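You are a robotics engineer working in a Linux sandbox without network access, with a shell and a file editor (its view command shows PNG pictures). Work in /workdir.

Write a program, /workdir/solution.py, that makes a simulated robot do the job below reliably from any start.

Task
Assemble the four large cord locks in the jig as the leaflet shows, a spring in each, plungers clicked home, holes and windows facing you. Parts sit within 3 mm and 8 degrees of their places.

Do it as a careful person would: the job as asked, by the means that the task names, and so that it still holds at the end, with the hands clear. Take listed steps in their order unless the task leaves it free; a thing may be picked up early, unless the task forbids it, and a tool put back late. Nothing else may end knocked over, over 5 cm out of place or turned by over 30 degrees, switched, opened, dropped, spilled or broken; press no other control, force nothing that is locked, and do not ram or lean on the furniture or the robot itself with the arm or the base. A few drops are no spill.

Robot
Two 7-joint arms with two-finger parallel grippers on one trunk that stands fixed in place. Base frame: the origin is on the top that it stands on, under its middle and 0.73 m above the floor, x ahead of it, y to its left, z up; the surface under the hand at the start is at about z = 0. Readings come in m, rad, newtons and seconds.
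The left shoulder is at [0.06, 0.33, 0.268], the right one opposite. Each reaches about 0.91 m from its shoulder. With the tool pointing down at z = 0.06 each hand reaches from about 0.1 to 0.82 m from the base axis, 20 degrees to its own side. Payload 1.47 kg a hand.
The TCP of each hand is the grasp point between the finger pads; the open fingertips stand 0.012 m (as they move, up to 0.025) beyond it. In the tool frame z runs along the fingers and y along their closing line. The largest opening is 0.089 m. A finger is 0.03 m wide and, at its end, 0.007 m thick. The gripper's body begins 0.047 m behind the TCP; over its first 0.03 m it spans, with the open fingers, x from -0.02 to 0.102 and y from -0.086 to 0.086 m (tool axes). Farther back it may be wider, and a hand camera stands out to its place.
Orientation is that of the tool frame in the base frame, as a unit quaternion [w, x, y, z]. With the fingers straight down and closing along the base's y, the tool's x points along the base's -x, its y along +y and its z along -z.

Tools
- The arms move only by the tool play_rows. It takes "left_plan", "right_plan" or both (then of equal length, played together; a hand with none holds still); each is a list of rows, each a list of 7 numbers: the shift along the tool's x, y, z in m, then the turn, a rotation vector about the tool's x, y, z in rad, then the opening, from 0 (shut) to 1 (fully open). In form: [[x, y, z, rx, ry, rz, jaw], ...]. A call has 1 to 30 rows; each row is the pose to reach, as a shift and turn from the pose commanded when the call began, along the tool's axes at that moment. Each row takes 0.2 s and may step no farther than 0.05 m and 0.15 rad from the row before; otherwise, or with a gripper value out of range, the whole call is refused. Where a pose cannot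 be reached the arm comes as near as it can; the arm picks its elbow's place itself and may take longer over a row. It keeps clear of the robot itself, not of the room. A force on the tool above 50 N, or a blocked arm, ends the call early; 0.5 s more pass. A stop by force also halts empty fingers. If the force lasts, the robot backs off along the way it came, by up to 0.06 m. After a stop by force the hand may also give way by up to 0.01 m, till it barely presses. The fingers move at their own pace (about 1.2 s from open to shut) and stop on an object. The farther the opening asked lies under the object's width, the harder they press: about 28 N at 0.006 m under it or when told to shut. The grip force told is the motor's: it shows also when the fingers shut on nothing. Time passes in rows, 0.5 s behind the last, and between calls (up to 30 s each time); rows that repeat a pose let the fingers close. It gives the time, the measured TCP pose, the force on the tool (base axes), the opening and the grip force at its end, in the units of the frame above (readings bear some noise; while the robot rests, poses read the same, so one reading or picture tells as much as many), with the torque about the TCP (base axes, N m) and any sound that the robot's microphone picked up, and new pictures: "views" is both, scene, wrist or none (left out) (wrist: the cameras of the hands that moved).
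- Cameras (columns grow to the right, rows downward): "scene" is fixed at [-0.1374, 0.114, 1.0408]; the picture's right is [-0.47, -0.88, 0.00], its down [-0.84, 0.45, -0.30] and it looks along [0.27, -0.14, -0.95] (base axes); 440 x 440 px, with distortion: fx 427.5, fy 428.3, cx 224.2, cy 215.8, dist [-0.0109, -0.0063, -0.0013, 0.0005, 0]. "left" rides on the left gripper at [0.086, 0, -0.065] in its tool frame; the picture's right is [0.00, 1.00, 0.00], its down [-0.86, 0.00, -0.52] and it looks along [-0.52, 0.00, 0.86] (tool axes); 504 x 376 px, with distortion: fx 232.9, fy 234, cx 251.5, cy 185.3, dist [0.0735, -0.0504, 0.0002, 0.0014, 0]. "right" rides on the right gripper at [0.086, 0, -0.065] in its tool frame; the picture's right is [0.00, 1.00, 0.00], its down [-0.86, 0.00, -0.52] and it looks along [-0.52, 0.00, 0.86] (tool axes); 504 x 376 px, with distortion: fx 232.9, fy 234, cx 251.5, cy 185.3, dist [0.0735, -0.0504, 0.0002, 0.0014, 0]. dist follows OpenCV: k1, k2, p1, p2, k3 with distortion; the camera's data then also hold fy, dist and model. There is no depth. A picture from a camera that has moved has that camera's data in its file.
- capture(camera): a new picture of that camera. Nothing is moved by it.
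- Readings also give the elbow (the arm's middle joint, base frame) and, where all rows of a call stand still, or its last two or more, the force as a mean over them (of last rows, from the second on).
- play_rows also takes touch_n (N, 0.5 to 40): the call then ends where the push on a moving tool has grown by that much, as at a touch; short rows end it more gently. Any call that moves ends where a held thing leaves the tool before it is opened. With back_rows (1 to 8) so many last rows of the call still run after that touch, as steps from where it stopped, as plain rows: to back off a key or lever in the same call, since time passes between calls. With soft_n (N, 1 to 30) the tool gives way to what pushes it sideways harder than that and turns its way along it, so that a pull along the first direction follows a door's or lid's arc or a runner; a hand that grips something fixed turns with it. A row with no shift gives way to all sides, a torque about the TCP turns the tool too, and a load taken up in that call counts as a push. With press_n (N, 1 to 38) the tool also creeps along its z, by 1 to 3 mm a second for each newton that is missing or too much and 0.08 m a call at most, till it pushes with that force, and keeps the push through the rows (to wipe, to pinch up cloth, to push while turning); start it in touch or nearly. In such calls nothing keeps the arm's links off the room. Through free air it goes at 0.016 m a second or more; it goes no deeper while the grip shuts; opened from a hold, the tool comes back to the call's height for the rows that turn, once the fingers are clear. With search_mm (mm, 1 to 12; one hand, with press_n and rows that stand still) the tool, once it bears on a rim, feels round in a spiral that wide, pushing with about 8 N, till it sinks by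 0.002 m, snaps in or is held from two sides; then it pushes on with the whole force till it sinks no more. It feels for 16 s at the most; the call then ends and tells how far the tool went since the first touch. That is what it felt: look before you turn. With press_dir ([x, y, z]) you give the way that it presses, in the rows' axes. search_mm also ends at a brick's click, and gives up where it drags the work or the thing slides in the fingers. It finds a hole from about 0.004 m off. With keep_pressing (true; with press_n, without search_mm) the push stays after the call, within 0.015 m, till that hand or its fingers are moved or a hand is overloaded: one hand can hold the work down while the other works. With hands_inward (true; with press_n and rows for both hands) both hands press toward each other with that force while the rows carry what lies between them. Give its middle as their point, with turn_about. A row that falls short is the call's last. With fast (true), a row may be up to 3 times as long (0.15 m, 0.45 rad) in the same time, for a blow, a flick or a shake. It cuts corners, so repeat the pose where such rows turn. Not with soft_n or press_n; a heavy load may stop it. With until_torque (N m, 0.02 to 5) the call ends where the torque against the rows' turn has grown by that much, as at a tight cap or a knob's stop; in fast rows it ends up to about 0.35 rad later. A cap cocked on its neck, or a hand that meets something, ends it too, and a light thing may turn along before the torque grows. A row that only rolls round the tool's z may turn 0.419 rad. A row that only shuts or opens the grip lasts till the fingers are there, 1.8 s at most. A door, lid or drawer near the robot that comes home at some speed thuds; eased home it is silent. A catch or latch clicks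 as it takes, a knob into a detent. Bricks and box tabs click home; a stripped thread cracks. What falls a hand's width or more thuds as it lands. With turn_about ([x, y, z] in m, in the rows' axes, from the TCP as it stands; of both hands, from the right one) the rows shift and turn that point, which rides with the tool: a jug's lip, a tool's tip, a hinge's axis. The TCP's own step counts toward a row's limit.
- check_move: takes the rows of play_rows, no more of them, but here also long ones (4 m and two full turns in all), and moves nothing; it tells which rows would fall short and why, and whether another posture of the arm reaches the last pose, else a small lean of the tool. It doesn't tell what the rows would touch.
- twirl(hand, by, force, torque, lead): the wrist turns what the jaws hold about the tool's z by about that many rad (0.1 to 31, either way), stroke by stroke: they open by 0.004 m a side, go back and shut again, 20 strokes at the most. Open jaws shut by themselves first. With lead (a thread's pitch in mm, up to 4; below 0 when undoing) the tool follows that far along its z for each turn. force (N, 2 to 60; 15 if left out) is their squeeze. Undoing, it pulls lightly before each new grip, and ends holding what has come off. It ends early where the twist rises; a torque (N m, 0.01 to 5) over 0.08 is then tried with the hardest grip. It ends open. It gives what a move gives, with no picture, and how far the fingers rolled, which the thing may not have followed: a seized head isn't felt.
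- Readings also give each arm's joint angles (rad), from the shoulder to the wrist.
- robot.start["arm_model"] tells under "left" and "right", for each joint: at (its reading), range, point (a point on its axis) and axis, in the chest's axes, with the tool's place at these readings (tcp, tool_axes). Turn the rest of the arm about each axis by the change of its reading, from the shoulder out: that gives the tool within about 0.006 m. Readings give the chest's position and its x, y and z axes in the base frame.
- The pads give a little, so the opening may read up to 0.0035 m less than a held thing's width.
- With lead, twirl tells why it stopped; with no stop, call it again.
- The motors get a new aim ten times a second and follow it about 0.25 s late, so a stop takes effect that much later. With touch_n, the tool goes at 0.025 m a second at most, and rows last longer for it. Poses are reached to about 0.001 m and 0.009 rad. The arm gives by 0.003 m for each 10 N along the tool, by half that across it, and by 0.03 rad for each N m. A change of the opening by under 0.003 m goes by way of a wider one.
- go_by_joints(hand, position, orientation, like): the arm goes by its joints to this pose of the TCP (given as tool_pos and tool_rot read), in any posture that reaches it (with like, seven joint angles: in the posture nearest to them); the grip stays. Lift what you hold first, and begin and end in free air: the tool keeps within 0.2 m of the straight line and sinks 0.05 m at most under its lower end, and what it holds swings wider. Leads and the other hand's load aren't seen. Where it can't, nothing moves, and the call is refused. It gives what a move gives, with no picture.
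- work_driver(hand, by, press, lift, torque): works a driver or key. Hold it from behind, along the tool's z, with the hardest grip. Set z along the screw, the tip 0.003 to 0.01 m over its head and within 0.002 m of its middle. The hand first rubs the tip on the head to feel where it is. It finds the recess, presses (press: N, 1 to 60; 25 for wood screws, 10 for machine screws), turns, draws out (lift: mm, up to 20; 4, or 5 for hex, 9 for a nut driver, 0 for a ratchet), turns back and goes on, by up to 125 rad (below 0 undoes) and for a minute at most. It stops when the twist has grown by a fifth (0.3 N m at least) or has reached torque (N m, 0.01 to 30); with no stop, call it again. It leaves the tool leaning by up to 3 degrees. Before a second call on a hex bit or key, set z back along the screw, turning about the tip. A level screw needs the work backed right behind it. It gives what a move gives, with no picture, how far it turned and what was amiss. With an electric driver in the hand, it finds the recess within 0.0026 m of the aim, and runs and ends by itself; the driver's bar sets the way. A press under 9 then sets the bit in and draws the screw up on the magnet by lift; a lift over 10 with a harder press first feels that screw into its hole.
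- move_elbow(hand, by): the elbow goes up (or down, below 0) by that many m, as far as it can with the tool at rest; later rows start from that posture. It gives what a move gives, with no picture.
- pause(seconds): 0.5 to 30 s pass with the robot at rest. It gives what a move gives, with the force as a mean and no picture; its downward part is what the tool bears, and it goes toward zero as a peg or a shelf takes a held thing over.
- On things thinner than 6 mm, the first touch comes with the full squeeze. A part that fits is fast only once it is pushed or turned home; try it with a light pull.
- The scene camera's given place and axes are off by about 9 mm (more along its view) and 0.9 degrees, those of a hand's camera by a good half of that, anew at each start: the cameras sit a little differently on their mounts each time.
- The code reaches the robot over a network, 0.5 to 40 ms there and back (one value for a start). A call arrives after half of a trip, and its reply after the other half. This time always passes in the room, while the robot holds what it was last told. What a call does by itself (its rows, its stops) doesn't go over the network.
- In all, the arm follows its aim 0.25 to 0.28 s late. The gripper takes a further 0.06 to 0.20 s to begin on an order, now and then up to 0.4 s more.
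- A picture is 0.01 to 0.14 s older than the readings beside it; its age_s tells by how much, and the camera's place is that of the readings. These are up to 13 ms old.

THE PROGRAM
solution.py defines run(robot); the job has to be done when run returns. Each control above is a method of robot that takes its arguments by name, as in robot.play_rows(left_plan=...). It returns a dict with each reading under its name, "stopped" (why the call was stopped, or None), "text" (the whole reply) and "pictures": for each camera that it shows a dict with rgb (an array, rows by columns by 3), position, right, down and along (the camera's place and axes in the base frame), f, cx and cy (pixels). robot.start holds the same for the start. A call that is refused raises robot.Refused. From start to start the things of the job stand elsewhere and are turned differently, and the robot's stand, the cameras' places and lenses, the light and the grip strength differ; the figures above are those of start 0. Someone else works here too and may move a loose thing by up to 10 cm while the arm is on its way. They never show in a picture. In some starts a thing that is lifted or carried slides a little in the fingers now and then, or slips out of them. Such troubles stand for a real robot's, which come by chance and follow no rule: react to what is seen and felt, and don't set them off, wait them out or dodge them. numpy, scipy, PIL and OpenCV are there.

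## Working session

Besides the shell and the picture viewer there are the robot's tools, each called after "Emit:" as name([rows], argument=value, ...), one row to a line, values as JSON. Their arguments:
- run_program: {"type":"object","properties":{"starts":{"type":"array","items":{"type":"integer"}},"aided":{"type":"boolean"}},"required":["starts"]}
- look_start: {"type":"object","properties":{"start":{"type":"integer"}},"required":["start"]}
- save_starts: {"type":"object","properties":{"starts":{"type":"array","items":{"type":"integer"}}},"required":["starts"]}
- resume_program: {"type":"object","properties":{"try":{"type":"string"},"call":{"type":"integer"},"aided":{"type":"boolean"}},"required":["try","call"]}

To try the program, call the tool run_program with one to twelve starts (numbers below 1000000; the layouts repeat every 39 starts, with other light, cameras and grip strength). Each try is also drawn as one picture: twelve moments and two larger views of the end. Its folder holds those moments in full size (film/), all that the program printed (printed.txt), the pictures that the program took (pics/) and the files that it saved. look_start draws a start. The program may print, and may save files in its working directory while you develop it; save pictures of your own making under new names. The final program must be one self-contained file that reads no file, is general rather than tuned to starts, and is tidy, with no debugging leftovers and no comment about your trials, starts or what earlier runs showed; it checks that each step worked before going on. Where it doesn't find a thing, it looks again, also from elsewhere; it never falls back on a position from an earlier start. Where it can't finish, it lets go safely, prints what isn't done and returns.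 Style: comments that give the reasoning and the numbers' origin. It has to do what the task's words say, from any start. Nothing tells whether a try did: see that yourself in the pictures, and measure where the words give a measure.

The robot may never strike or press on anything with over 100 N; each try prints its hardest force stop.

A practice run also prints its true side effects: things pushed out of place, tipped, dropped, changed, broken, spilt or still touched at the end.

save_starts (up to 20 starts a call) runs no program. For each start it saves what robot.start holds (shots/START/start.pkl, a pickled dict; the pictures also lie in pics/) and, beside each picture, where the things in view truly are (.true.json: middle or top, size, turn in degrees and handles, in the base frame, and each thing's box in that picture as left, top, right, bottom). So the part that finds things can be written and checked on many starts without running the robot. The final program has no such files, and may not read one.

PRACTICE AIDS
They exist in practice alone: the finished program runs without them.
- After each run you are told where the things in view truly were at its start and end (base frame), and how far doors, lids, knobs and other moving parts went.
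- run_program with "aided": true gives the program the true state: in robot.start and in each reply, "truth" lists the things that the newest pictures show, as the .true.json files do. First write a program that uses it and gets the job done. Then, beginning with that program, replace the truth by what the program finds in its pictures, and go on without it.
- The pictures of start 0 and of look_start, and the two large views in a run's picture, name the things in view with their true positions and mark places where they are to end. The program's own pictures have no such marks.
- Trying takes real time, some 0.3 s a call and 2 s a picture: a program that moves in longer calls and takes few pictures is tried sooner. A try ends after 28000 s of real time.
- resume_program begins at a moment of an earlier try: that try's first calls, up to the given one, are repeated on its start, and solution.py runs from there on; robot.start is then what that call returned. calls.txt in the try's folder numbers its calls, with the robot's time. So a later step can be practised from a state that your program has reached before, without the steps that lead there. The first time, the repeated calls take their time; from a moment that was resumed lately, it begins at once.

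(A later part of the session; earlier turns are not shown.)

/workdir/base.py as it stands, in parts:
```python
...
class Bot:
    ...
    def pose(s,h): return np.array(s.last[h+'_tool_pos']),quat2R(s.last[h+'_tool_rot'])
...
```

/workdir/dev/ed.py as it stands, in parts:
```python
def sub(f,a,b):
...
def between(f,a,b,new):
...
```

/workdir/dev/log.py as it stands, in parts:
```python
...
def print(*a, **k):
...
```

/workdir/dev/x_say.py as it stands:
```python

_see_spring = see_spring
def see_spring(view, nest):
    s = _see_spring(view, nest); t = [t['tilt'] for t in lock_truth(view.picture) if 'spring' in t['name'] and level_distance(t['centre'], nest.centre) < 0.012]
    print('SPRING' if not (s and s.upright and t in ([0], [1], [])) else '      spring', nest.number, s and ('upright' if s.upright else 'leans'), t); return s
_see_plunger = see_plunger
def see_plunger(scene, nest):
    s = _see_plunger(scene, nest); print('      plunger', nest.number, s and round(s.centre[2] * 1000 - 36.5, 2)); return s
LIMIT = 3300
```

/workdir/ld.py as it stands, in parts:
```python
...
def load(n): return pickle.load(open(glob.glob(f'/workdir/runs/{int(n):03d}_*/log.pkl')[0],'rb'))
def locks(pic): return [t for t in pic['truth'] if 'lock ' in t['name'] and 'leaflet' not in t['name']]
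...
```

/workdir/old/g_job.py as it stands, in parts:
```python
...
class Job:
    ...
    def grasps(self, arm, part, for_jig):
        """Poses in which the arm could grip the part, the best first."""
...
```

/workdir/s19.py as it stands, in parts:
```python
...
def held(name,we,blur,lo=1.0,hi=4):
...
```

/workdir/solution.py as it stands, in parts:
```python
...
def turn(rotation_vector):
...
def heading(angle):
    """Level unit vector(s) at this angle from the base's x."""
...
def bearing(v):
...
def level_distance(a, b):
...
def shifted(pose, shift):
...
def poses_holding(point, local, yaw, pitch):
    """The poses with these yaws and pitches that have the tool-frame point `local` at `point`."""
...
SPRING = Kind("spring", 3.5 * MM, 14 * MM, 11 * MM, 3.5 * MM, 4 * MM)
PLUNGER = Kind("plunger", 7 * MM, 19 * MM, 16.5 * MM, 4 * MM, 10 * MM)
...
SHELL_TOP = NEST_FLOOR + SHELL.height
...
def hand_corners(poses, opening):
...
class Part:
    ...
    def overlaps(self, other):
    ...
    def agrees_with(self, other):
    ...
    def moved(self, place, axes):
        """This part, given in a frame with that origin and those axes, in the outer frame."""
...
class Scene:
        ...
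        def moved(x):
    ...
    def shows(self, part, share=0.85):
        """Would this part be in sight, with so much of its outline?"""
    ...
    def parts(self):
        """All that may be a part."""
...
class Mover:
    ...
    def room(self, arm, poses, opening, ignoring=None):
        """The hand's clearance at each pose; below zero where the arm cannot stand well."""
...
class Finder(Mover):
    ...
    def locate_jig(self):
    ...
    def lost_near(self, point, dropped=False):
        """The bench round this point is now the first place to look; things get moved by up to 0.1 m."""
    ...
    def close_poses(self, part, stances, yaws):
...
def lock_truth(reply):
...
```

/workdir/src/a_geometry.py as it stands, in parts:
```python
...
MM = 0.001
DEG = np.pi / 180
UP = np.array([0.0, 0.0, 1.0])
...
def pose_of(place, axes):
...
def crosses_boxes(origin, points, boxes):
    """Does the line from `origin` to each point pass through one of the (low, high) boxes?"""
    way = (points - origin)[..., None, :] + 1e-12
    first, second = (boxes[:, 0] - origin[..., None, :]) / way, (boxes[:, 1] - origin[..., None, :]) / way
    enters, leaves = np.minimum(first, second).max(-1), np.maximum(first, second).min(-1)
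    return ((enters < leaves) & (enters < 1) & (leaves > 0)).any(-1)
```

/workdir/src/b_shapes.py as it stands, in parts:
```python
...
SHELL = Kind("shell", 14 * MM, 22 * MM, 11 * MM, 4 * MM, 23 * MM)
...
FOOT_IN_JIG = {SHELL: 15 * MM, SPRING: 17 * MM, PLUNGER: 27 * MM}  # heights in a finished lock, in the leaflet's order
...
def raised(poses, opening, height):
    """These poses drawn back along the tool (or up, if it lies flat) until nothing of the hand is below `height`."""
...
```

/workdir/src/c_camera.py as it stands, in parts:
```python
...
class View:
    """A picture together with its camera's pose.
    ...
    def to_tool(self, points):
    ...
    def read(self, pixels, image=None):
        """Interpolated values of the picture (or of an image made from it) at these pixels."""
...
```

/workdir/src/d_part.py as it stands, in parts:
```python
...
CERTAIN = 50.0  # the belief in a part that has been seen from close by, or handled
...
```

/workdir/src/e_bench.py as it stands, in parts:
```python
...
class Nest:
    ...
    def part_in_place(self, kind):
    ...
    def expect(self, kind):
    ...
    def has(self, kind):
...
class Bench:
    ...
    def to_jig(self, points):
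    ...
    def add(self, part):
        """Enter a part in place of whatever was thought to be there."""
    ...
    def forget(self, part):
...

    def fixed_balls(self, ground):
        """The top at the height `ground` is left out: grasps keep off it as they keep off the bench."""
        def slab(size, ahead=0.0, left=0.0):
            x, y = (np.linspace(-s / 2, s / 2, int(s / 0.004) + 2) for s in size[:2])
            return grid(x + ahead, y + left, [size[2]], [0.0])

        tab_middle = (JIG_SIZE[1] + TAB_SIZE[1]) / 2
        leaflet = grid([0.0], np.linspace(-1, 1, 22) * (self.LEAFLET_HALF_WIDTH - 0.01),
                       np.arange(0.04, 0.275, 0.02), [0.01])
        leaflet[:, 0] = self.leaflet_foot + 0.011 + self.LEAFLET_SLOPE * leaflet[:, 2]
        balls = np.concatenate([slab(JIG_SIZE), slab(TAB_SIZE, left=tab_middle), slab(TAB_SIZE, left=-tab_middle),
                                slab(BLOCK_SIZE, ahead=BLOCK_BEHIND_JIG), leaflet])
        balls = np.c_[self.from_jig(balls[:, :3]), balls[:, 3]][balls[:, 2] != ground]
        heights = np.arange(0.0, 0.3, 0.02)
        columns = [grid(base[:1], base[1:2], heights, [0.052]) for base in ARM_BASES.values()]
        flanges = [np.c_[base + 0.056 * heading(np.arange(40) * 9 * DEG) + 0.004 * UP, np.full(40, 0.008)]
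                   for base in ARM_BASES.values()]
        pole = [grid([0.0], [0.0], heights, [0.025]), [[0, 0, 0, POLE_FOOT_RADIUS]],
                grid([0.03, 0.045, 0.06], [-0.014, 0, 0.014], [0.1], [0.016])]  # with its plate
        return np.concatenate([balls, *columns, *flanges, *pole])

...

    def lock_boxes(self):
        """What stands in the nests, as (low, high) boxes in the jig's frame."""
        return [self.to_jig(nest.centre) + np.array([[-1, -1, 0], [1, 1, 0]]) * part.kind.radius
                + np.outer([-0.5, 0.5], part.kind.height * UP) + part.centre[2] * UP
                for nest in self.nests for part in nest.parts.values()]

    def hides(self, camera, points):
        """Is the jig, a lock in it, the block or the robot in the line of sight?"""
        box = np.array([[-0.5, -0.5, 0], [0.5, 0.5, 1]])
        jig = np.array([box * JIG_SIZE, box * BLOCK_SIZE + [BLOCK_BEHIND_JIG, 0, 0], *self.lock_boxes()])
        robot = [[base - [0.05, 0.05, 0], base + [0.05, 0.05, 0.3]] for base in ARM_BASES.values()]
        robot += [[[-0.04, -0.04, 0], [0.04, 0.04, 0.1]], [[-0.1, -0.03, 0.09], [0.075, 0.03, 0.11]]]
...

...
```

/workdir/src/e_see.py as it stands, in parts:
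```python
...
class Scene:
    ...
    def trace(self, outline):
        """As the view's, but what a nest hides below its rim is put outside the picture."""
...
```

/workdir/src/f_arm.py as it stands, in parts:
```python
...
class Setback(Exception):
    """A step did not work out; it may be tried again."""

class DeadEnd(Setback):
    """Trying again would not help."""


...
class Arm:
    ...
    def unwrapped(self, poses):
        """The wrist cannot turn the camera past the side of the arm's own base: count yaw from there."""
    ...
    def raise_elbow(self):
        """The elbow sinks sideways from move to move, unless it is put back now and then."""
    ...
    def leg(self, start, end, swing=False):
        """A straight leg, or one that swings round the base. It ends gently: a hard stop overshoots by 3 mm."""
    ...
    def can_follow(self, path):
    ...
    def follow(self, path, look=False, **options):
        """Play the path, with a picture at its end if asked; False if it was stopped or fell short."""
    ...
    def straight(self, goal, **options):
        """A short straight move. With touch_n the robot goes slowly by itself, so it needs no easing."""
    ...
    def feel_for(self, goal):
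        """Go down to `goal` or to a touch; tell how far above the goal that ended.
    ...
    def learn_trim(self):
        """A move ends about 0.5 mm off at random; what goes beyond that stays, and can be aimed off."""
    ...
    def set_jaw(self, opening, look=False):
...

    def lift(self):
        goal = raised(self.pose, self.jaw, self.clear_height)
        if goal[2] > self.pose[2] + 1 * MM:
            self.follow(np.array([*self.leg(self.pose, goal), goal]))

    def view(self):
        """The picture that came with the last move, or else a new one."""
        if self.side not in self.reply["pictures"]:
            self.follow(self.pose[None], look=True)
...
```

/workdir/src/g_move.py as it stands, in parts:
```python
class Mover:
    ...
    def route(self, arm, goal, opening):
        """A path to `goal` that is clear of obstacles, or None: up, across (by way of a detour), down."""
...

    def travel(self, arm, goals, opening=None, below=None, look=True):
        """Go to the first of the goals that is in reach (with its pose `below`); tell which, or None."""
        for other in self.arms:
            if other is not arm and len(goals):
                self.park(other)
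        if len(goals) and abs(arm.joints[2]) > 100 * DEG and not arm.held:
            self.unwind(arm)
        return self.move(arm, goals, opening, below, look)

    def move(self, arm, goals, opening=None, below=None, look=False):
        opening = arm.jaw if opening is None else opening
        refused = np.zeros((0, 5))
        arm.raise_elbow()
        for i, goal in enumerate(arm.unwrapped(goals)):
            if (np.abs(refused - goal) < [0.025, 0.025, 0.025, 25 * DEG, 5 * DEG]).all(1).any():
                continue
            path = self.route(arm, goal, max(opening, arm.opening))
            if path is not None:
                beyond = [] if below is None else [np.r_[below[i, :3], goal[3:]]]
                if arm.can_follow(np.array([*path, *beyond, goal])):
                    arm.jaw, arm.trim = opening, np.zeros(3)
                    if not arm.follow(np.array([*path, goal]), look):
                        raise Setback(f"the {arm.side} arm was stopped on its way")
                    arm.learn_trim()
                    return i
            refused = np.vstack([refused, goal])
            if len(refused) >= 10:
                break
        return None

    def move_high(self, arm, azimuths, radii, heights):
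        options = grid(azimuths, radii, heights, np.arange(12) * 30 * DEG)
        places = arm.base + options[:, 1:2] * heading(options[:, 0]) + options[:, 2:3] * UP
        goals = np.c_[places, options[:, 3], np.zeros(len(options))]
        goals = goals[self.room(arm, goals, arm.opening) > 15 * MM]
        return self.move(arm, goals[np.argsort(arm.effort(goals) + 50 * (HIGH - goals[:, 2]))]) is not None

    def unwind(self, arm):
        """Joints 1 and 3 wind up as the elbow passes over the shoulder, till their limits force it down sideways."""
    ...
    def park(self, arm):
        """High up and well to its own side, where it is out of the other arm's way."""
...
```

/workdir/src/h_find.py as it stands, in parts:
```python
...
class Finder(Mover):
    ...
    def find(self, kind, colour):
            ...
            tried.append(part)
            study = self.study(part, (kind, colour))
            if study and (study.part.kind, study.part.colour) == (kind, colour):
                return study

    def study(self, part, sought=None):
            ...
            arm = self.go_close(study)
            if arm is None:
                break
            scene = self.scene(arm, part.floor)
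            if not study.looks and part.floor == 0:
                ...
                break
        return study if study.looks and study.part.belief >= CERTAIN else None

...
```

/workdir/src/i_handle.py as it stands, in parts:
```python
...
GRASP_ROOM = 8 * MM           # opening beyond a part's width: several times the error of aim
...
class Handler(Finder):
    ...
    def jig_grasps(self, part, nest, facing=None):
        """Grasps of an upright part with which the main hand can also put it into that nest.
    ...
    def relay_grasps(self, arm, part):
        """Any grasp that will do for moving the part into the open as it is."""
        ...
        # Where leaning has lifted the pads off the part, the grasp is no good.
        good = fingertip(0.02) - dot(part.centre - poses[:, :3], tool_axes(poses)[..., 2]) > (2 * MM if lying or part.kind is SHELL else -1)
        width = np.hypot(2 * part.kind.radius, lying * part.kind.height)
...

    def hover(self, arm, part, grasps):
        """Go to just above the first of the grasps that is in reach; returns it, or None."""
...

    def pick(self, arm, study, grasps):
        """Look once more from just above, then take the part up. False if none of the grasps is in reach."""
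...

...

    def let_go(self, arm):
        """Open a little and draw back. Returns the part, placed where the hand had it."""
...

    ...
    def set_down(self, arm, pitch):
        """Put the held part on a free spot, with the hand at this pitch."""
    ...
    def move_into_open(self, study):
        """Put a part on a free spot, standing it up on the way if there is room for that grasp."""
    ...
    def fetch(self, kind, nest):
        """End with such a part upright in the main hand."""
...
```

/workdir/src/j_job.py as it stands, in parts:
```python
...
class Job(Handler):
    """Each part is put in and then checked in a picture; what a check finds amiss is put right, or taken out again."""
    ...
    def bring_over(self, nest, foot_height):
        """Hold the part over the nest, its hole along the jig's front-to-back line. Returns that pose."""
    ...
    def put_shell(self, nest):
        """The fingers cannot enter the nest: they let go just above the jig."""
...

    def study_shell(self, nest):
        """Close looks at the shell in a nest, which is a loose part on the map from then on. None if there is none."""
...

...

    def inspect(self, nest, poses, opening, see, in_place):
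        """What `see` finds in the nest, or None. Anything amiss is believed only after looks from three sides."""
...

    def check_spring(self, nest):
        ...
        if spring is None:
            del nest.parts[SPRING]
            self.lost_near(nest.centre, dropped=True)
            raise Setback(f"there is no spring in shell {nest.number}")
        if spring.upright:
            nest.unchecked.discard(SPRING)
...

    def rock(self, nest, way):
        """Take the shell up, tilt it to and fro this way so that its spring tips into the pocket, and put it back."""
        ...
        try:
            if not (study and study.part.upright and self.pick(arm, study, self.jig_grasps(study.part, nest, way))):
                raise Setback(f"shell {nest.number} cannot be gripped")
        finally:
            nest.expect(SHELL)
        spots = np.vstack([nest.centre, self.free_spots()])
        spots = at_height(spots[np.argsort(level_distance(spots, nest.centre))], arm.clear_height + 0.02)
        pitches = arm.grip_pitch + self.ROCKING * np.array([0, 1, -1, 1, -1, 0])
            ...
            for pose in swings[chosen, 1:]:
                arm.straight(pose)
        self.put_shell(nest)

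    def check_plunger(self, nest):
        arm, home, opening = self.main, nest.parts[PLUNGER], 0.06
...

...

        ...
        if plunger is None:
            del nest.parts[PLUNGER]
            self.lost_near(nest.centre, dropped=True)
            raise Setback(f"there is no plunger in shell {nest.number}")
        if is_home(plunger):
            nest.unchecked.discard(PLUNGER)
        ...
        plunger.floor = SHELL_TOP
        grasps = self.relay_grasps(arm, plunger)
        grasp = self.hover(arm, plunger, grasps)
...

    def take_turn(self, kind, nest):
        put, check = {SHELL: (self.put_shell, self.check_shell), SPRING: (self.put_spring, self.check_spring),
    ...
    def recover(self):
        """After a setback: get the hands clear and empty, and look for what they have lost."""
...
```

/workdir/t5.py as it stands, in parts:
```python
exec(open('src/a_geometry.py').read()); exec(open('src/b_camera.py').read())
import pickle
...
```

```bash
cd /workdir && cat > g4.py <<'E'
import glob,re
import numpy as np
def wrap(a,p): return (a+p/2)%p-p/2
for f in sorted(glob.glob('runs/0[12]*/trace.txt')):
    L=open(f).read().split('\n')
    for i,l in enumerate(L):
        if 'put_plunger/bring_over' in l and ' t' in l and 'REFUSED' not in l and i+1<len(L) and 'held' in L[i+1]:
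            j=i
            while j>0 and 'take_up/set_jaw' not in L[j]: j-=1
            k=j
            while k>0 and not L[k].startswith('     #'): k-=1
            m=re.search(r'\[\s*(-?[\d.]+)\s+(-?[\d.]+)\s*\] o ([\d.]+) g ([\d.]+)',L[j]); m2=re.search(r'\[\s*(-?[\d.]+)\s+(-?[\d.]+)\s*\] o ([\d.]+) g ([\d.]+)',l); m3=re.search(r' o ([\d.]+) g',L[j+1])
            a=re.search(r'plunger \[(.*?)\] y(-?\d+)',L[k]); b=re.search(r'plunger \[(.*?)\] y(-?\d+).*?tool\[(.*?)\]',L[i+1]); h=re.search(r'held\[(.*?)\]',L[i+1])
            if not(m and m2 and a and b): continue
            y0=wrap(float(a[2])+90-float(m[1]),180); y1=wrap(float(b[2])+90-float(m2[1]),180)
            print(f[5:16],f"askew {y0:5.1f} -> {y1:5.1f} pitch {m[2]:5} o {m[3]} {m3 and m3[1]} {m2[3]} g {m[4]:5} tool {b[3]:16} held {h[1]}")
E
python g4.py
```

```text
021_start52 askew   0.4 ->  -0.3 pitch 0.    o 0.0144 0.0144 0.0144 g 13.3  tool -0.7  0.4 28.1   held -0.8  0.  28. 
021_start52 askew   2.8 ->   3.7 pitch -0.1  o 0.0144 0.0144 0.0144 g 13.3  tool -1.2 -0.1 28.5   held -0.7  0.  28.2
021_start52 askew  26.3 ->  27.1 pitch 11.   o 0.0143 0.0143 0.0143 g 11.9  tool -1.2  0.6 27.8   held -2.2  0.  27.9
021_start52 askew   2.0 ->   1.3 pitch 11.1  o 0.0146 0.0146 0.0146 g 13.5  tool  0.7  0.  27.9   held  1.2  0.  27.2
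021_start65 askew   6.9 ->   7.2 pitch 0.1   o 0.014 0.014 0.014 g 9.6   tool -13.7  -0.4  28.3 held -13.3   0.   27.6
021_start65 askew  -0.4 ->  -0.4 pitch 0.    o 0.0144 0.0144 0.0144 g 12.3  tool -1.5 -0.4 27.6   held -0.1  0.  27.7
021_start65 askew  -0.8 ->  -0.6 pitch 0.1   o 0.0143 0.0143 0.0143 g 11.7  tool -0.2 -1.1 28.6   held  0.   0.  28.1
021_start65 askew   0.9 ->   0.3 pitch 0.2   o 0.0144 0.0144 0.0144 g 8.5   tool -0.5 -0.3 29.    held  0.2  0.  29.2
022_start54 askew   2.2 ->   1.8 pitch 0.2   o 0.0145 0.0145 0.0145 g 9.2   tool -0.3 -1.  28.1   held -1.6  0.  28.3
022_start54 askew  15.4 ->  15.1 pitch 6.1   o 0.0144 0.0144 0.0144 g 9.6   tool  2.2 -1.2 28.    held  1.9  0.  28.7
022_start54 askew   3.4 ->   3.4 pitch 6.1   o 0.0141 0.0141 0.0141 g 8.8   tool  1.1 -1.2 27.6   held  0.4  0.  27.5
022_start60 askew -10.7 -> -10.4 pitch -0.   o 0.0138 0.0138 0.0138 g 11.3  tool -5.5  0.2 27.1   held -5.6  0.  27.5
022_start67 askew   0.0 ->   0.2 pitch 0.2   o 0.0143 0.0143 0.0143 g 11.7  tool  0.5 -1.1 28.6   held -0.1  0.  28.6
022_start67 askew   0.5 ->   0.5 pitch -0.3  o 0.0144 0.0144 0.0144 g 11.3  tool  0.4 -0.4 28.8   held -0.1  0.  28.7
022_start67 askew  -1.2 ->  -1.2 pitch 0.    o 0.0144 0.0144 0.0144 g 11.6  tool -0.6 -1.3 29.    held -0.5  0.  28.9
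022_start67 askew   1.1 ->   0.8 pitch 0.3   o 0.0143 0.0143 0.0143 g 11.6  tool  0.2 -0.9 28.9   held  0.2  0.  28.9
022_start68 askew   1.1 ->  13.0 pitch 0.2   o 0.0145 0.0139 0.0139 g 9.1   tool -0.7 -1.  27.9   held -0.7  0.  27.6
022_start68 askew  13.8 ->  13.6 pitch 0.2   o 0.0139 0.0139 0.0139 g 12.3  tool  1.6 -0.2 29.6   held  1.8  0.  28.9
022_start68 askew   0.5 ->   0.7 pitch 0.1   o 0.0144 0.0144 0.0144 g 11.2  tool  0.9 -0.7 27.5   held  1.1  0.  27. 
022_start68 askew   9.5 ->   9.8 pitch 6.    o 0.0144 0.0144 0.0144 g 11.8  tool  0.3 -0.6 27.4   held  1.1  0.  27.7
```

```bash
cd /workdir && cat > g5.py <<'E'
from ld import *
R=[]
for f in sorted(glob.glob('runs/0[12]*/log.pkl')):
    try: L=pickle.load(open(f,'rb'))
    except Exception as x: continue
    for i,e in enumerate(L):
        if not isinstance(e,dict) or not e.get('held') or not 0.011<e['opening']<0.017: continue
        v=View(e['pic']); T=[t for t in locks(e['pic']) if 'plunger' in t['name'] and np.linalg.norm(v.to_tool(np.array(t['centre']))-[0,0,0.028])<0.017]
        if not T: continue
        t=T[0]; p=pose_of(v.tool_place,v.tool_axes); c=v.to_tool(np.array(t['centre']))*1000
        R.append((round(wrap(t['yaw']+90-p[3]/DEG,180),1),e['opening'],round(p[4]/DEG),c.round(1),t['tilt'],f[5:16],i))
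for r in sorted(R,key=lambda r:abs(r[0])): print(*r)
E
python g5.py
```

```text
-0.0 0.0144 0 [-0.5  0.4 26.6] 1 017_start46 48
0.1 0.0143 15 [ 0.9 -1.1 27.6] 0 010_start47 57
0.1 0.0145 0 [ 1.1 -0.9 26.7] 1 010_start47 67
-0.1 0.0144 15 [ 2.2 -0.8 27.2] 0 010_start47 72
-0.1 0.0143 0 [-0.  -1.1 26.8] 0 010_start47 76
0.1 0.0143 0 [-1.9 -0.4 26.7] 1 011_start41 77
-0.1 0.0142 0 [ 0.1  0.1 27.2] 0 011_start41 82
0.1 0.0145 0 [-0.6  0.4 27.2] 0 011_start60 50
0.1 0.0145 0 [-0.2  0.2 27.6] 1 011_start60 62
-0.1 0.0143 0 [ 0.2  0.3 26.5] 0 019_start63 52
0.2 0.0143 0 [ 1.3 -0.7 27. ] 0 010_start47 61
0.2 0.0141 15 [ 2.5  0.3 27.9] 0 011_start60 47
0.2 0.0143 15 [ 3.  -0.1 25.9] 0 011_start60 59
0.2 0.0143 0 [ 0.5 -1.1 28.6] 1 022_start67 126
0.3 0.0144 0 [-0.5 -0.4 27.9] 1 010_start47 52
-0.3 0.0145 0 [ 1.2 -1.  27.1] 1 018_start46 35
-0.3 0.0146 0 [-0.2  0.7 28.7] 0 019_start61 55
0.3 0.0143 0 [ 0.6  0.3 27.7] 0 019_start63 71
0.3 0.0144 0 [-0.5 -0.3 29. ] 0 021_start65 91
0.4 0.0144 0 [-0.6 -0.7 27.5] 0 011_start62 49
0.4 0.0144 0 [ 1.4  0.4 27.3] 0 017_start48 62
0.4 0.0142 0 [ 0.  -0.2 28.2] 0 018_start44 13
0.4 0.0142 0 [-0.1 -0.4 27.1] 1 018_start46 51
-0.4 0.0144 6 [ 0.2 -1.  28. ] 0 019_start57 81
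-0.4 0.0144 0 [-0.7  0.4 28.1] 0 021_start52 83
-0.4 0.0144 0 [-1.5 -0.4 27.6] 0 021_start65 78
0.5 0.0144 0 [ 0.4 -0.4 28.8] 0 022_start67 131
0.6 0.0144 0 [-1.3 -0.1 27.4] 0 017_start46 56
0.6 0.0143 0 [-0.9 -1.  26.5] 0 018_start42 14
-0.6 0.0146 0 [ 0.8  0.5 27.5] 0 019_start61 60
-0.6 0.0143 0 [-0.2 -1.1 28.6] 0 021_start65 86
0.7 0.0143 1 [-1.3 -0.3 28. ] 0 019_start57 92
0.7 0.0144 0 [ 0.9 -0.7 27.5] 0 022_start68 84
0.8 0.0142 0 [ 0.8 -0.1 26.2] 0 011_start60 54
0.8 0.0143 0 [ 0.2 -0.9 28.9] 0 022_start67 143
-0.9 0.0145 0 [-0.5  0.8 27.1] 0 011_start55 45
0.9 0.0144 0 [-1.  -0.4 26.2] 0 018_start49 31
1.0 0.0145 0 [-0.4  0.9 26.8] 0 018_start48 16
-1.1 0.0142 0 [-0.1 -0.7 27.7] 0 019_start57 75
1.1 0.0146 11 [ 0.7  0.  27.9] 0 021_start52 112
-1.2 0.014 0 [ 0.2  0.1 27.9] 0 018_start49 43
-1.3 0.0143 0 [-0.  0. 27.] 0 018_start49 12
-1.3 0.0144 0 [-0.6 -1.3 29. ] 0 022_start67 138
1.5 0.0143 0 [ 0.1  0.7 26.6] 0 017_start46 61
-1.6 0.0145 0 [ 0.5  0.2 26.8] 0 017_start48 73
-1.6 0.0146 0 [ 0.9  0.8 28. ] 0 018_start44 39
1.8 0.0145 0 [-0.3 -1.  28.1] 0 022_start54 225
-1.9 0.0143 0 [-0.3  0.5 26.9] 0 018_start52 18
2.0 0.0145 0 [ 0.9  0.5 27.8] 1 019_start61 49
-2.1 0.0147 0 [-1.5  0.1 27.3] 0 017_start46 67
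2.2 0.0143 0 [-2.1 -0.5 27.8] 0 018_start44 60
3.3 0.0141 6 [ 1.1 -1.2 27.6] 0 022_start54 235
3.6 0.0144 0 [-1.2 -0.1 28.5] 0 021_start52 89
7.2 0.014 0 [-13.7  -0.4  28.3] 0 021_start65 73
9.0 0.0141 0 [ 2.5 -0.3 27.1] 1 017_start48 54
9.8 0.0144 6 [ 0.3 -0.6 27.4] 0 022_start68 91
-10.4 0.0138 0 [-5.5  0.2 27.1] 0 022_start60 351
-11.5 0.014 0 [-1.9 -0.2 27.4] 0 019_start57 87
12.9 0.014 0 [-10.1  -0.5  26.9] 0 018_start42 37
13.0 0.0139 0 [-0.7 -1.  27.9] 0 022_start68 52
13.7 0.0139 0 [ 1.6 -0.2 29.6] 0 022_start68 58
14.2 0.014 0 [ 1.5 -0.1 26.2] 1 017_start48 68
15.1 0.0144 6 [ 2.2 -1.2 28. ] 0 022_start54 230
19.6 0.0147 0 [-3.7  0.3 28.2] 0 011_start41 72
-20.0 0.0143 0 [-12.7  -0.2  27.8] 0 011_start41 67
27.1 0.0143 11 [-1.2  0.6 27.8] 0 021_start52 95
-29.0 0.0144 0 [-4.9  0.7 28.3] 0 019_start61 74
```

```bash
cd /workdir && mkdir -p old/c5 && cp src/*.py old/c5/ && cat > /tmp/ed1.py <<'E'
import sys; sys.path.insert(0,'dev')
from ed import *
sub('a_geometry.py','''    """Does the line from `origin` to each point pass through one of the (low, high) boxes?"""''','''    """Does the line from `origin` to each point pass right through one of the (low, high) boxes?"""''')
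sub('a_geometry.py','(enters < 1) & (leaves > 0)','(leaves > 0) & (leaves < 1)')
between('e_bench.py','    def lock_boxes(self):','    def hides(self','''    def lock_boxes(self):
        """What stands in the nests, as (low, high) boxes in the jig's frame."""
        square = np.array([[-1, -1, 0], [1, 1, 0]]) * SHELL.radius
        return [self.to_jig(nest.centre) + square + np.outer([0, 1], UP) * max(FOOT_IN_JIG[kind] + kind.height for kind in nest.parts)
                for nest in self.nests if nest.parts]

''')
sub('f_arm.py','''class DeadEnd(Setback):''','''class OutOfSight(Setback):
    """No camera can be brought close to the part."""


class DeadEnd(Setback):''')
sub('h_find.py','''            study = self.study(part, (kind, colour))
            if study and (study.part.kind, study.part.colour) == (kind, colour):
                return study
''','''            with contextlib.suppress(OutOfSight):
                study = self.study(part, (kind, colour))
                if study and (study.part.kind, study.part.colour) == (kind, colour):
                    return study
''')
sub('h_find.py','''            if arm is None:
                break
''','''            if arm is None and not study.looks:
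                raise OutOfSight(f"the {part} cannot be looked at")
            if arm is None:
                break
''')
sub('h_find.py',"return study if study.looks and study.part.belief >= CERTAIN else None","return study if study.part.belief >= CERTAIN else None")
sub('f_arm.py','''    def lift(self):
        goal = raised(self.pose, self.jaw, self.clear_height)
        if goal[2] > self.pose[2] + 1 * MM:
            self.follow(np.array([*self.leg(self.pose, goal), goal]))
''','''    def lift(self):
        """Get clear of all that stands on the bench; False if the hand already was."""
        goal = raised(self.pose, self.jaw, self.clear_height)
        low = goal[2] > self.pose[2] + 1 * MM
        if low:
            self.follow(np.array([*self.leg(self.pose, goal), goal]))
        return low
''')
between('g_move.py','    def travel(self','    def move_high(self','''    def travel(self, arm, goals, opening=None, below=None, look=True):
        """Go to the first of the goals that is in reach (with its pose `below`); tell which, or None."""
        if not len(goals):
            return None
        for other in self.arms:
            if other is not arm:
                self.park(other)
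        if abs(arm.joints[2]) > 100 * DEG and not arm.held:
            self.unwind(arm)
        return self.move(arm, goals, opening, below, look)

    def move(self, arm, goals, opening=None, below=None, look=False):
        opening = arm.jaw if opening is None else opening
        refused = np.zeros((0, 5))
        arm.raise_elbow()
        for i, goal in enumerate(arm.unwrapped(goals)):
            if (np.abs(refused - goal) < [0.025, 0.025, 0.025, 25 * DEG, 5 * DEG]).all(1).any():
                continue
            path = self.route(arm, goal, max(opening, arm.opening))
            if path is not None:
                beyond = [] if below is None else [np.r_[below[i, :3], goal[3:]]]
                if arm.can_follow(np.array([*path, *beyond, goal])):
                    arm.jaw, arm.trim = opening, np.zeros(3)
                    if not arm.follow(np.array([*path, goal]), look):
                        raise Setback(f"the {arm.side} arm was stopped on its way")
                    arm.learn_trim()
                    return i
            refused = np.vstack([refused, goal])
            if len(refused) == 3 and arm.lift():  # the trouble may be the way out, not the goals
                return self.move(arm, goals, opening, below, look)
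            if len(refused) >= 10:
                break
        return None

''')
E
python /tmp/ed1.py; cat dev/ed.py; grep -n "REFUSED" runs/022_start54/trace.txt | head -8 | cut -c1-220; grep -n -B3 -A3 "recover/lift" runs/022_start54/trace.txt | head -30 | cut -c1-220
```

```text
def sub(f,a,b):
    f=f if '/' in f else 'src/'+f; s=open(f).read(); assert s.count(a)==1,(f,a,s.count(a)); open(f,'w').write(s.replace(a,b))
def between(f,a,b,new):
    f=f if '/' in f else 'src/'+f; s=open(f).read(); i=s.index(a); j=s.index(b,i) if b else len(s); open(f,'w').write(s[:i]+new+s[j:])
18:15 [62+7.1] take_turn/fetch/find/study/go_close/can_follow left REFUSED ["(row 8: the arm would meet the robot's body; short by 0.006 m and 0.035 rad; no clear posture reaches the last"]
19:16 [69+1.2] take_turn/fetch/find/study/go_close/can_follow left REFUSED ["(row 14: the arm would meet the robot's body; short by 0.007 m and 0.0 rad; no clear posture reaches the last "]
96:75 [252+0.6] take_turn/fetch/find/study/go_close/can_follow left REFUSED ["(row 10: the arm would meet the robot's body; short by 0.004 m and 0.017 rad; no clear posture reaches the las"]
103:80 [262+1.0] take_turn/fetch/move_into_open/pick/hover/can_follow left REFUSED ["(row 16: the arm would meet the robot's body; short by 0.017 m and 0.0 rad; another posture of the arm reaches"]
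145:110 [354+1.1] take_turn/fetch/find/study/go_close/can_follow left REFUSED ["(row 3: the arm would meet the robot's body; short by 0.009 m and 0.0 rad; another posture of the arm reaches "]
146:111 [356+0.4] take_turn/fetch/find/study/go_close/can_follow left REFUSED ["(row 3: the arm would meet the robot's body; short by 0.006 m and 0.0 rad; another posture of the arm reaches "]
147:112 [356+0.4] take_turn/fetch/find/study/go_close/can_follow left REFUSED ["(row 3: the arm would meet the robot's body; short by 0.009 m and 0.0 rad; another posture of the arm reaches "]
148:113 [356+0.5] take_turn/fetch/find/study/go_close/can_follow left REFUSED ["(row 3: the arm would meet the robot's body; short by 0.009 m and 0.0 rad; another posture of the arm reaches "]
162-127 [364+0.4] take_turn/fetch/move_into_open/pick/hover/can_follow left REFUSED ["(row 3: the arm would meet the robot's body; short by 0.009 m and 0.0 rad; another posture of the arm reaches "]
163-128 [365+0.7] take_turn/fetch/move_into_open/pick/hover/can_follow left REFUSED ["(row 3: the arm would meet the robot's body; short by 0.006 m and 0.0 rad; another posture of the arm reaches "]
164-Setback: the black shell cannot be gripped where it is.
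165:129 [365+1.0] recover/lift t280 l 6 [223.5 553.   75.8] [ 8.5 38. ] o 0.0581 g 0.1 F [-0.4, -0.1, 0.4] 
166-     TEXT t: 279.8 left_tool_pos: [0.2235, 0.553, 0.0758] left_tool_rot: [0.325, -0.07, 0.943, 0.024] left_wrist_force: [-0.4, -0.1, 0.4] left_moment: [-0.02, 0.0, 0.02] left_opening: 0.0581 left_grip_force: 0.1 left
167-131 [367+2.4] take_turn/fetch/find/study/go_close t282 l 7 [239.5 556.   57.2] [ 9.4 38.1] o 0.0581 g 0.1 F [1.1, -0.1, 0.1] 
168-     #34 shell [0.207, 0.55, 0.011] y-82 t0 
--
188-149 [381+0.5] take_turn/fetch/move_into_open/pick/hover/can_follow left REFUSED ["(row 3: the arm would meet the robot's body; short by 0.007 m and 0.0 rad; another posture of the arm reaches "]
189-150 [381+0.4] take_turn/fetch/move_into_open/pick/hover/can_follow left REFUSED ["(row 3: the arm would meet the robot's body; short by 0.005 m and 0.0 rad; another posture of the arm reaches "]
190-Setback: the black shell cannot be gripped where it is.
191:151 [382+1.4] recover/lift t286 l 6 [225.  553.6  74.8] [ 9.4 38.1] o 0.0581 g 0.1 F [0.1, -0.4, 0.1] 
192-     TEXT t: 286.5 left_tool_pos: [0.225, 0.5536, 0.0748] left_tool_rot: [0.325, -0.077, 0.942, 0.027] left_wrist_force: [0.1, -0.4, 0.1] left_moment: [0.01, 0.01, -0.04] left_opening: 0.0581 left_grip_force: 0.1 lef
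193-153 [384+2.7] take_turn/fetch/find/study/go_close t288 l 7 [241.8 555.5  58.1] [ 8.9 38.1] o 0.0581 g 0.0 F [-0.7, 0.3, 0.3] 
194-     #35 shell [0.207, 0.55, 0.011] y-82 t0 
--
339-269 [704+0.9] take_turn/check_spring/rock/study_shell/study/go_close/raise_elbow move_elbow  [[0.0054, 0.2573, 0.549], [-0.077, -0.3326, 0.5303]] t: 568.7 left_tool_pos: [0.3089, 0.3696, 0.0561] left_tool_rot: [0.001
340-270 [705+0.8] take_turn/check_spring/rock/study_shell/study/go_close/raise_elbow move_elbow  [[0.0043, 0.2562, 0.55], [-0.064, -0.3165, 0.5394]] t: 569.6 left_tool_pos: [0.3089, 0.3696, 0.0562] left_tool_rot: [0.002,
341-Setback: shell 1 cannot be gripped.
342:271 [705+1.5] recover/lift t571 l 6 [308.  370.4  81.5] [-60.    0.3] o 0.0145 g 0.0 F [0.7, 0.4, 0.6] 
343-272 [707+0.7] take_turn/check_shell/study_shell/study/go_close/raise_elbow move_elbow  [[-0.0274, 0.2632, 0.5457], [-0.064, -0.3165, 0.5394]] t: 572.3 left_tool_pos: [0.3079, 0.3702, 0.0811] left_tool_rot: [0.001, 0.
344-273 [708+0.8] take_turn/check_shell/study_shell/study/go_close/raise_elbow move_elbow  [[-0.03, 0.263, 0.5453], [-0.0451, -0.2905, 0.5441]] t: 573.3 left_tool_pos: [0.3078, 0.3703, 0.0813] left_tool_rot: [0.002, 0.5,
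345-Setback: there is no shell in nest 1.
--
943-       update_map blsh1 stsp-1 bepl50 stsp53 bepl50 stsp52 blpl53 blpl4 stsp-4 stsp53
944-       add NOT SEEN
945-Setback: no black shell is to be seen.
946:692 [2061+2.4] recover/lift t1775 l 6 [272.1 490.5  84.5] [179.8  37.7] o 0.037 g 0.0 F [0.3, 0.6, -0.1] 
947-694 [2064+2.7] take_turn/fetch/find/study/go_close t1778 l 13 [218.9 549.7  59.1] [-179.6   37.7] o 0.037 g 0.1 F [-0.5, 0.2, 1.0] 
948-     #203 spring [0.245, 0.55, 0.007] y-18 t0 
```

```bash
cd /workdir && cat > /tmp/ed2.py <<'E'
import sys; sys.path.insert(0,'dev')
from ed import *
between('f_arm.py','    def lift(self):','    def view(self','''    def lift(self):
        """Get clear of all that stands on the bench; tell whether the hand rose."""
        before, goal = self.pose[2], raised(self.pose, self.jaw, self.clear_height)
        if goal[2] > before + 1 * MM:
            self.follow(np.array([*self.leg(self.pose, goal), goal]))
        return self.pose[2] > before + 1 * MM

''')
between('i_handle.py','    def pick(self','    def let_go(self','''    def grip(self, arm, part, grasps, study=None):
        """Shut the fingers on the part, after another look from just above if it has a study. False if it is out of reach."""
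        grasp = self.hover(arm, part, grasps)
        if grasp is None:
            return False
        if study:
            scene = self.scene(arm, part.floor)
            # This look counts most, since the arm's errors are the same here as at the grip.
            if scene.shows(part) and not (study.add(scene, 4.0) and study.part.agrees_with(part)):
                self.bench.forget(part)
                self.lost_near(part.centre)
                raise Setback(f"the {part} is not where it was")
            grasp, part = shifted(grasp, study.part.centre - part.centre), study.part
        met = arm.feel_for(grasp) > 2.5 * MM
        if not met:
            arm.set_jaw(part.kind.squeeze_to)
        if met or not arm.grips or not 2 * part.kind.radius - 3.5 * MM < arm.opening < grasps.width + 1.5 * MM:
            self.failed_grasps = np.vstack([self.failed_grasps, grasp])
            arm.set_jaw(grasps.width + GRASP_ROOM)
            raise Setback(f"the fingers {'met something beside' if met else 'got no proper hold of'} the {part}")
        arm.held, arm.grip_pitch = replace(part.moved(-arm.place @ arm.axes, arm.axes.T), floor=0.0), grasp[4]
        arm.held.centre[1] = 0  # the fingers centre it between them
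        return True

    def pick(self, arm, study, grasps):
        if not self.grip(arm, study.part, grasps, study):
            return False
        self.bench.take_out(study.part)
        arm.lift()
        return True

''')
sub('e_bench.py','''    def fixed_balls(self''','''    def take_out(self, part):
        """A hand has taken the part, from the bench or from a nest."""
        self.forget(part)
        for nest in self.nests:
            if part.kind in nest.parts and part.overlaps(nest.parts[part.kind]):
                del nest.parts[part.kind]

    def fixed_balls(self''')
sub('i_handle.py',"> (2 * MM if lying or part.kind is SHELL else -1)","> (1 * MM if lying or part.kind is SHELL else -1)")
between('j_job.py','    def study_shell(self','    def inspect(self','''    def miss(self, kind, nest):
        del nest.parts[kind]
        self.lost_near(nest.centre, dropped=True)
        raise Setback(f"there is no {kind.name} in nest {nest.number}")

    def askew(self, part):
        return wrap(bearing(part.hole) - self.bench.yaw, np.pi)

    def square_up(self, part, nest, study=None):
        """Turn a part where it sits, till its hole runs from front to back."""
        print(f"The {part} in nest {nest.number} is turned by {self.askew(part) / DEG:.0f} degrees; turning it back.")
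        arm = self.main
        if not self.grip(arm, part, self.jig_grasps(part, nest), study):
            raise Setback(f"the {part} in nest {nest.number} cannot be gripped")
        part = arm.held.moved(arm.place, arm.axes)
        arm.straight(poses_holding(part.centre, arm.held.centre, arm.pose[3] - self.askew(part), arm.pose[4]))
        self.let_go(arm)

    def study_shell(self, nest):
        """Close looks at the shell that should be in a nest. It must not stay on the map as a loose part."""
        nest.expect(SHELL)
        shell = replace(nest.parts[SHELL], hole=heading(self.bench.yaw))
        try:
            return self.study(shell) or self.miss(SHELL, nest)
        finally:
            self.bench.forget(shell)

    def check_shell(self, nest):
        study = self.study_shell(nest)
        shell = study.part
        if shell.colour != nest.colour or not shell.upright:
            print(f"The shell in nest {nest.number} does not sit right; taking it out again.")
            self.move_into_open(study)
        elif abs(self.askew(shell)) > self.MOST_ASKEW:
            self.square_up(shell, nest, study)
        else:
            nest.unchecked.discard(SHELL)

''')
sub('j_job.py','''            del nest.parts[SPRING]
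            self.lost_near(nest.centre, dropped=True)
            raise Setback(f"there is no spring in shell {nest.number}")
''','''            self.miss(SPRING, nest)
''')
sub('j_job.py','''            del nest.parts[PLUNGER]
            self.lost_near(nest.centre, dropped=True)
            raise Setback(f"there is no plunger in shell {nest.number}")
''','''            self.miss(PLUNGER, nest)
''')
sub('j_job.py','''        try:
            if not (study and study.part.upright and self.pick(arm, study, self.jig_grasps(study.part, nest, way))):
                raise Setback(f"shell {nest.number} cannot be gripped")
        finally:
            nest.expect(SHELL)
''','''        if not (study.part.upright and self.pick(arm, study, self.jig_grasps(study.part, nest, way))):
            raise Setback(f"shell {nest.number} cannot be gripped")
''')
sub('j_job.py','''                arm.straight(pose)
        self.put_shell(nest)
''','''                arm.straight(pose)
        self.put_shell(nest)
        nest.expect(SHELL)
''')
between('j_job.py','        grasps = self.relay_grasps(arm, plunger)','    def take_turn(self','''        if not self.grip(arm, plunger, self.relay_grasps(arm, plunger)):
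            raise Setback(f"the plunger in shell {nest.number} cannot be gripped")
        self.bench.take_out(plunger)
        nest.expect(SPRING)
        self.set_down(arm, arm.grip_pitch)

''')
E
python /tmp/ed2.py
cat > dev/x_exp1.py <<'E'

def _truth(job, what, nest):
    arm = job.main; rep = job.robot.capture(camera=arm.side)
    print('EXP', what, nest.number, '; '.join(f"{t['name'].split()[-1][:2]} {t['centre']} y{wrap(t['yaw']-90,180):.0f} t{t['tilt']}" for t in lock_truth(rep) if level_distance(t['centre'], nest.centre) < 0.02))

def _lean_spring(self, nest):
    arm = self.main
    over = self.bring_over(nest, SHELL_TOP + 6 * MM)
    off = 3 * MM * heading(over[3] + np.pi)
    arm.feel_for(shifted(over, off + (SHELL_TOP + 0.5 * MM - hand_corners(over, arm.opening)[:, 2].min()) * UP))
    self.let_go(arm)

def _looks(self, nest, what):
    arm = self.main; home = nest.part_in_place(PLUNGER); NOTE['what'] = what
    for stance, yaws in (([30, 85, 38], (180, 215, 145)), ([25, 62, 50], (180, 215))):
        for yaw in yaws:
            poses = self.close_poses(home, np.array([stance]), self.bench.yaw + np.array([yaw]) * DEG)
            if self.room(arm, poses, 0.06)[0] > 3 * MM: self.travel(arm, poses, 0.06)
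    _truth(self, what, nest); NOTE.clear()

def _assemble(self):
    self.locate_jig(); N = self.bench.nests; arm = self.main
    def turn_(kind, nest):
        for _ in range(7):
            if nest.has(kind) and nest.has(SHELL): return
            try: self.take_turn(kind if nest.has(SHELL) else SHELL, nest)
            except Setback as s: print('Setback', s); self.recover()
    for n in N[:3]: turn_(SHELL, n)
    n = N[0]; st = self.study_shell(n); p = replace(st.part, hole=turn(14 * DEG * UP) @ st.part.hole)
    self.square_up(p, n); _truth(self, 'shell twisted', n); turn_(SHELL, n); _truth(self, 'shell back', n)
    self.put_spring = lambda nest: _lean_spring(self, nest)
    for n in N[:3]: turn_(SPRING, n); _truth(self, 'spring', n)
    n = N[2]; self.rock(n, 0.0); turn_(SPRING, n); _truth(self, 'rocked', n)
    for n, twist in ((N[0], 12), (N[1], -12)):
        self.fetch(PLUNGER, n); true = arm.held.hole.copy(); arm.held.hole = turn(twist * DEG * arm.held.axis) @ true
        over = self.bring_over(n, SHELL_TOP + 4 * MM); arm.feel_for(shifted(over, -9 * MM * UP)); p = self.let_go(arm); n.expect(PLUNGER)
        _looks(self, n, 'resting')
        p = replace(n.part_in_place(PLUNGER), hole=heading(self.bench.yaw), floor=SHELL_TOP); p.centre[2] += 3.5 * MM
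        self.grip(arm, p, self.jig_grasps(p, n)); arm.straight(shifted(arm.pose, -8 * MM * UP), touch_n=9); print('EXP heard', arm.reply.get('heard')); self.let_go(arm)
        _looks(self, n, 'home')
        p = replace(n.part_in_place(PLUNGER), hole=heading(self.bench.yaw - twist * DEG), floor=SHELL_TOP)
        self.square_up(p, n); _looks(self, n, 'turned')
Job.assemble = _assemble
E
python build.py dev dev/x_say.py dev/x_exp1.py && python -c "import ast;ast.parse(open('solution.py').read())"
```

```text
dev 2139 lines
```

Emit:
run_program(starts=[46,67], aided=true)

```text
start 46: the program ran to its end; ended at 757 s after 357 calls; force stops 0; side effects: none; picture: runs/023_start46/film.png
truly, at the start (base frame, m): large lock shell middle [0.313, 0.67, 0.011], turned -15.0 degrees; lock spring middle [0.398, 0.554, 0.007], turned -68.0 degrees; large lock shell middle [0.297, 0.175, 0.011], turned -58.0 degrees; lock spring middle [0.246, 0.564, 0.007], turned 124.0 degrees; large lock shell middle [0.384, 0.642, 0.011], turned -136.0 degrees; lock spring middle [0.407, 0.28, 0.007], turned 24.0 degrees; large lock shell middle [0.217, 0.4, 0.011], turned -71.0 degrees; lock spring middle [0.261, 0.342, 0.007], turned -109.0 degrees; large lock plunger middle [0.32, 0.125, 0.01], turned 141.0 degrees; large lock plunger middle [0.446, 0.24, 0.01], turned 33.0 degrees; large lock plunger middle [0.458, 0.478, 0.01], turned -103.0 degrees; large lock plunger middle [0.16, 0.208, 0.01], turned -67.0 degrees; cord spool middle [0.605, -0.055, 0.038], turned -52.0 degrees; blue buckle body middle [0.426, -0.093, 0.006], turned -84.0 degrees; yellow buckle body middle [0.344, -0.02, 0.006], turned -104.0 degrees; cord spool middle [0.625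, 0.1, 0.038], turned -160.0 degrees
truly, at the end (base frame, m): large lock shell middle [0.315, 0.343, 0.026], turned -91.0 degrees; large lock shell middle [0.297, 0.175, 0.011], turned -58.0 degrees; large lock shell middle [0.314, 0.444, 0.026], turned 102.0 degrees; large lock shell middle [0.314, 0.395, 0.026], turned -101.0 degrees; large lock plunger middle [0.32, 0.125, 0.01], turned 141.0 degrees; large lock plunger middle [0.314, 0.395, 0.037], turned 89.0 degrees; large lock plunger middle [0.314, 0.444, 0.037], turned 91.0 degrees; large lock plunger middle [0.16, 0.208, 0.01], turned -67.0 degrees; spring block middle [0.41, 0.37, 0.006], turned -90.0 degrees; cord lock leaflet middle [0.599, 0.374, 0.133], turned -89.0 degrees; green buckle body middle [0.263, -0.017, 0.006], turned -95.0 degrees; yellow buckle body middle [0.344, -0.02, 0.006], turned -104.0 degrees
The black shell in nest 1 is turned by 15 degrees; turning it back.
EXP shell twisted 1 sh [0.315, 0.445, 0.026] y-15 t0
The black shell in nest 1 is turned by -15 degrees; turning it back.
EXP shell back 1 sh [0.315, 0.445, 0.026] y0 t0
EXP spring 1 sh [0.315, 0.445, 0.026] y0 t0; sp [0.316, 0.445, 0.024] y-13 t0
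EXP spring 2 sp [0.316, 0.396, 0.024] y-65 t0; sh [0.316, 0.396, 0.026] y0 t0
EXP spring 3 sh [0.315, 0.344, 0.026] y1 t0; sp [0.315, 0.344, 0.024] y-29 t0
EXP rocked 3 sh [0.315, 0.343, 0.026] y-1 t1; sp [0.316, 0.343, 0.024] y-46 t1
EXP resting 1 sh [0.315, 0.444, 0.026] y0 t0; pl [0.315, 0.444, 0.038] y-12 t0
EXP heard snap
EXP home 1 sh [0.314, 0.445, 0.026] y0 t0; pl [0.314, 0.445, 0.037] y-11 t0
The black plunger in nest 1 is turned by -12 degrees; turning it back.
EXP turned 1 sh [0.314, 0.444, 0.026] y12 t0; pl [0.314, 0.444, 0.037] y1 t0
EXP resting 2 sp [0.315, 0.395, 0.024] y-65 t0; sh [0.315, 0.394, 0.026] y0 t0; pl [0.315, 0.395, 0.038] y10 t0
EXP heard snap
EXP home 2 sp [0.314, 0.395, 0.024] y-65 t1; sh [0.314, 0.394, 0.026] y1 t1; pl [0.314, 0.394, 0.037] y11 t1
The beige plunger in nest 2 is turned by 12 degrees; turning it back.
EXP turned 2 sp [0.314, 0.395, 0.024] y-77 t0; sh [0.314, 0.395, 0.026] y-11 t0; pl [0.314, 0.395, 0.037] y-1 t0

start 67: the program ran to its end; ended at 842 s after 390 calls; force stops 0; side effects: none; picture: runs/023_start67/film.png
truly, at the start (base frame, m): large lock shell middle [0.44, 0.263, 0.011], turned 158.0 degrees; large lock shell middle [0.166, 0.284, 0.011], turned 107.0 degrees; lock spring middle [0.35, 0.105, 0.007], turned 167.0 degrees; large lock shell middle [0.119, 0.195, 0.011], turned 115.0 degrees; large lock shell middle [0.188, 0.21, 0.011], turned -124.0 degrees; lock spring middle [0.184, -0.09, 0.007], turned -167.0 degrees; large lock plunger middle [0.123, -0.06, 0.01], turned 11.0 degrees; large lock plunger middle [0.241, 0.14, 0.01], turned -53.0 degrees; large lock plunger middle [0.211, 0.058, 0.01], turned -173.0 degrees; large lock plunger middle [0.321, -0.095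, 0.01], turned 46.0 degrees; stock carton middle [0.635, 0.403, 0.147], turned -85.0 degrees; stock carton middle [0.635, 0.397, 0.105], turned -89.0 degrees; stock carton middle [0.635, 0.403, 0.063], turned -93.0 degrees; cord lock leaflet middle [0.585, 0.125, 0.133], turned -91.0 degrees; stock carton middle [0.635, 0.397, 0.021], turned -88.0 degrees; spring block middle [0.41, 0.12, 0.006], turned -90.0 degrees
truly, at the end (base frame, m): large lock shell middle [0.314, 0.195, 0.026], turned 102.0 degrees; large lock shell middle [0.166, 0.284, 0.011], turned 107.0 degrees; lock spring middle [0.35, 0.105, 0.007], turned 167.0 degrees; large lock shell middle [0.315, 0.093, 0.026], turned -90.0 degrees; large lock shell middle [0.315, 0.146, 0.026], turned -104.0 degrees; large lock plunger middle [0.123, -0.06, 0.01], turned 11.0 degrees; large lock plunger middle [0.315, 0.146, 0.037], turned -90.0 degrees; large lock plunger middle [0.314, 0.195, 0.037], turned -86.0 degrees; large lock plunger middle [0.321, -0.095, 0.01], turned 46.0 degrees; spring block middle [0.41, 0.12, 0.006], turned -90.0 degrees; cord lock leaflet middle [0.585, 0.125, 0.133], turned -91.0 degrees; red buckle body middle [0.253, -0.342, 0.006], turned -80.0 degrees; black buckle body middle [0.344, -0.342, 0.007], turned -82.0 degrees; green buckle body middle [0.263, -0.267, 0.006], turned -95.0 degrees; buckle leaflet middle [0.604, -0.58, 0.133], turned -90.0 degrees; yellow buckle body middle [0.344, -0.27, 0.006], turned -104.0 degrees
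The black shell in nest 1 is turned by 15 degrees; turning it back.
EXP shell twisted 1 sh [0.315, 0.196, 0.026] y-15 t0
The black shell in nest 1 is turned by -13 degrees; turning it back.
EXP shell back 1 sh [0.315, 0.195, 0.026] y-2 t0
EXP spring 1 sh [0.315, 0.195, 0.026] y-2 t0; sp [0.315, 0.195, 0.024] y-25 t0
EXP spring 2 sp [0.316, 0.145, 0.024] y20 t0; sh [0.316, 0.145, 0.026] y0 t0
Setback the steel spring slipped out of the fingers
EXP spring 3 sh [0.316, 0.095, 0.026] y0 t0; sp [0.316, 0.095, 0.024] y19 t0
EXP rocked 3 sh [0.315, 0.093, 0.026] y0 t0; sp [0.314, 0.094, 0.024] y14 t0
EXP resting 1 sh [0.314, 0.195, 0.026] y-2 t0; pl [0.314, 0.195, 0.038] y-10 t0
EXP heard snap
EXP home 1 sh [0.313, 0.196, 0.027] y-2 t2; pl [0.314, 0.196, 0.037] y-11 t2
The black plunger in nest 1 is turned by -12 degrees; turning it back.
EXP turned 1 sh [0.314, 0.195, 0.026] y12 t0; sp [0.315, 0.195, 0.024] y-11 t0; pl [0.314, 0.195, 0.037] y4 t0
EXP resting 2 sh [0.315, 0.145, 0.026] y0 t0; pl [0.315, 0.145, 0.038] y14 t0
EXP heard snap
EXP home 2 sh [0.314, 0.146, 0.026] y0 t1; pl [0.314, 0.146, 0.037] y13 t1
The beige plunger in nest 2 is turned by 12 degrees; turning it back.
EXP turned 2 sh [0.315, 0.146, 0.026] y-14 t0; pl [0.315, 0.146, 0.037] y0 t0
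```

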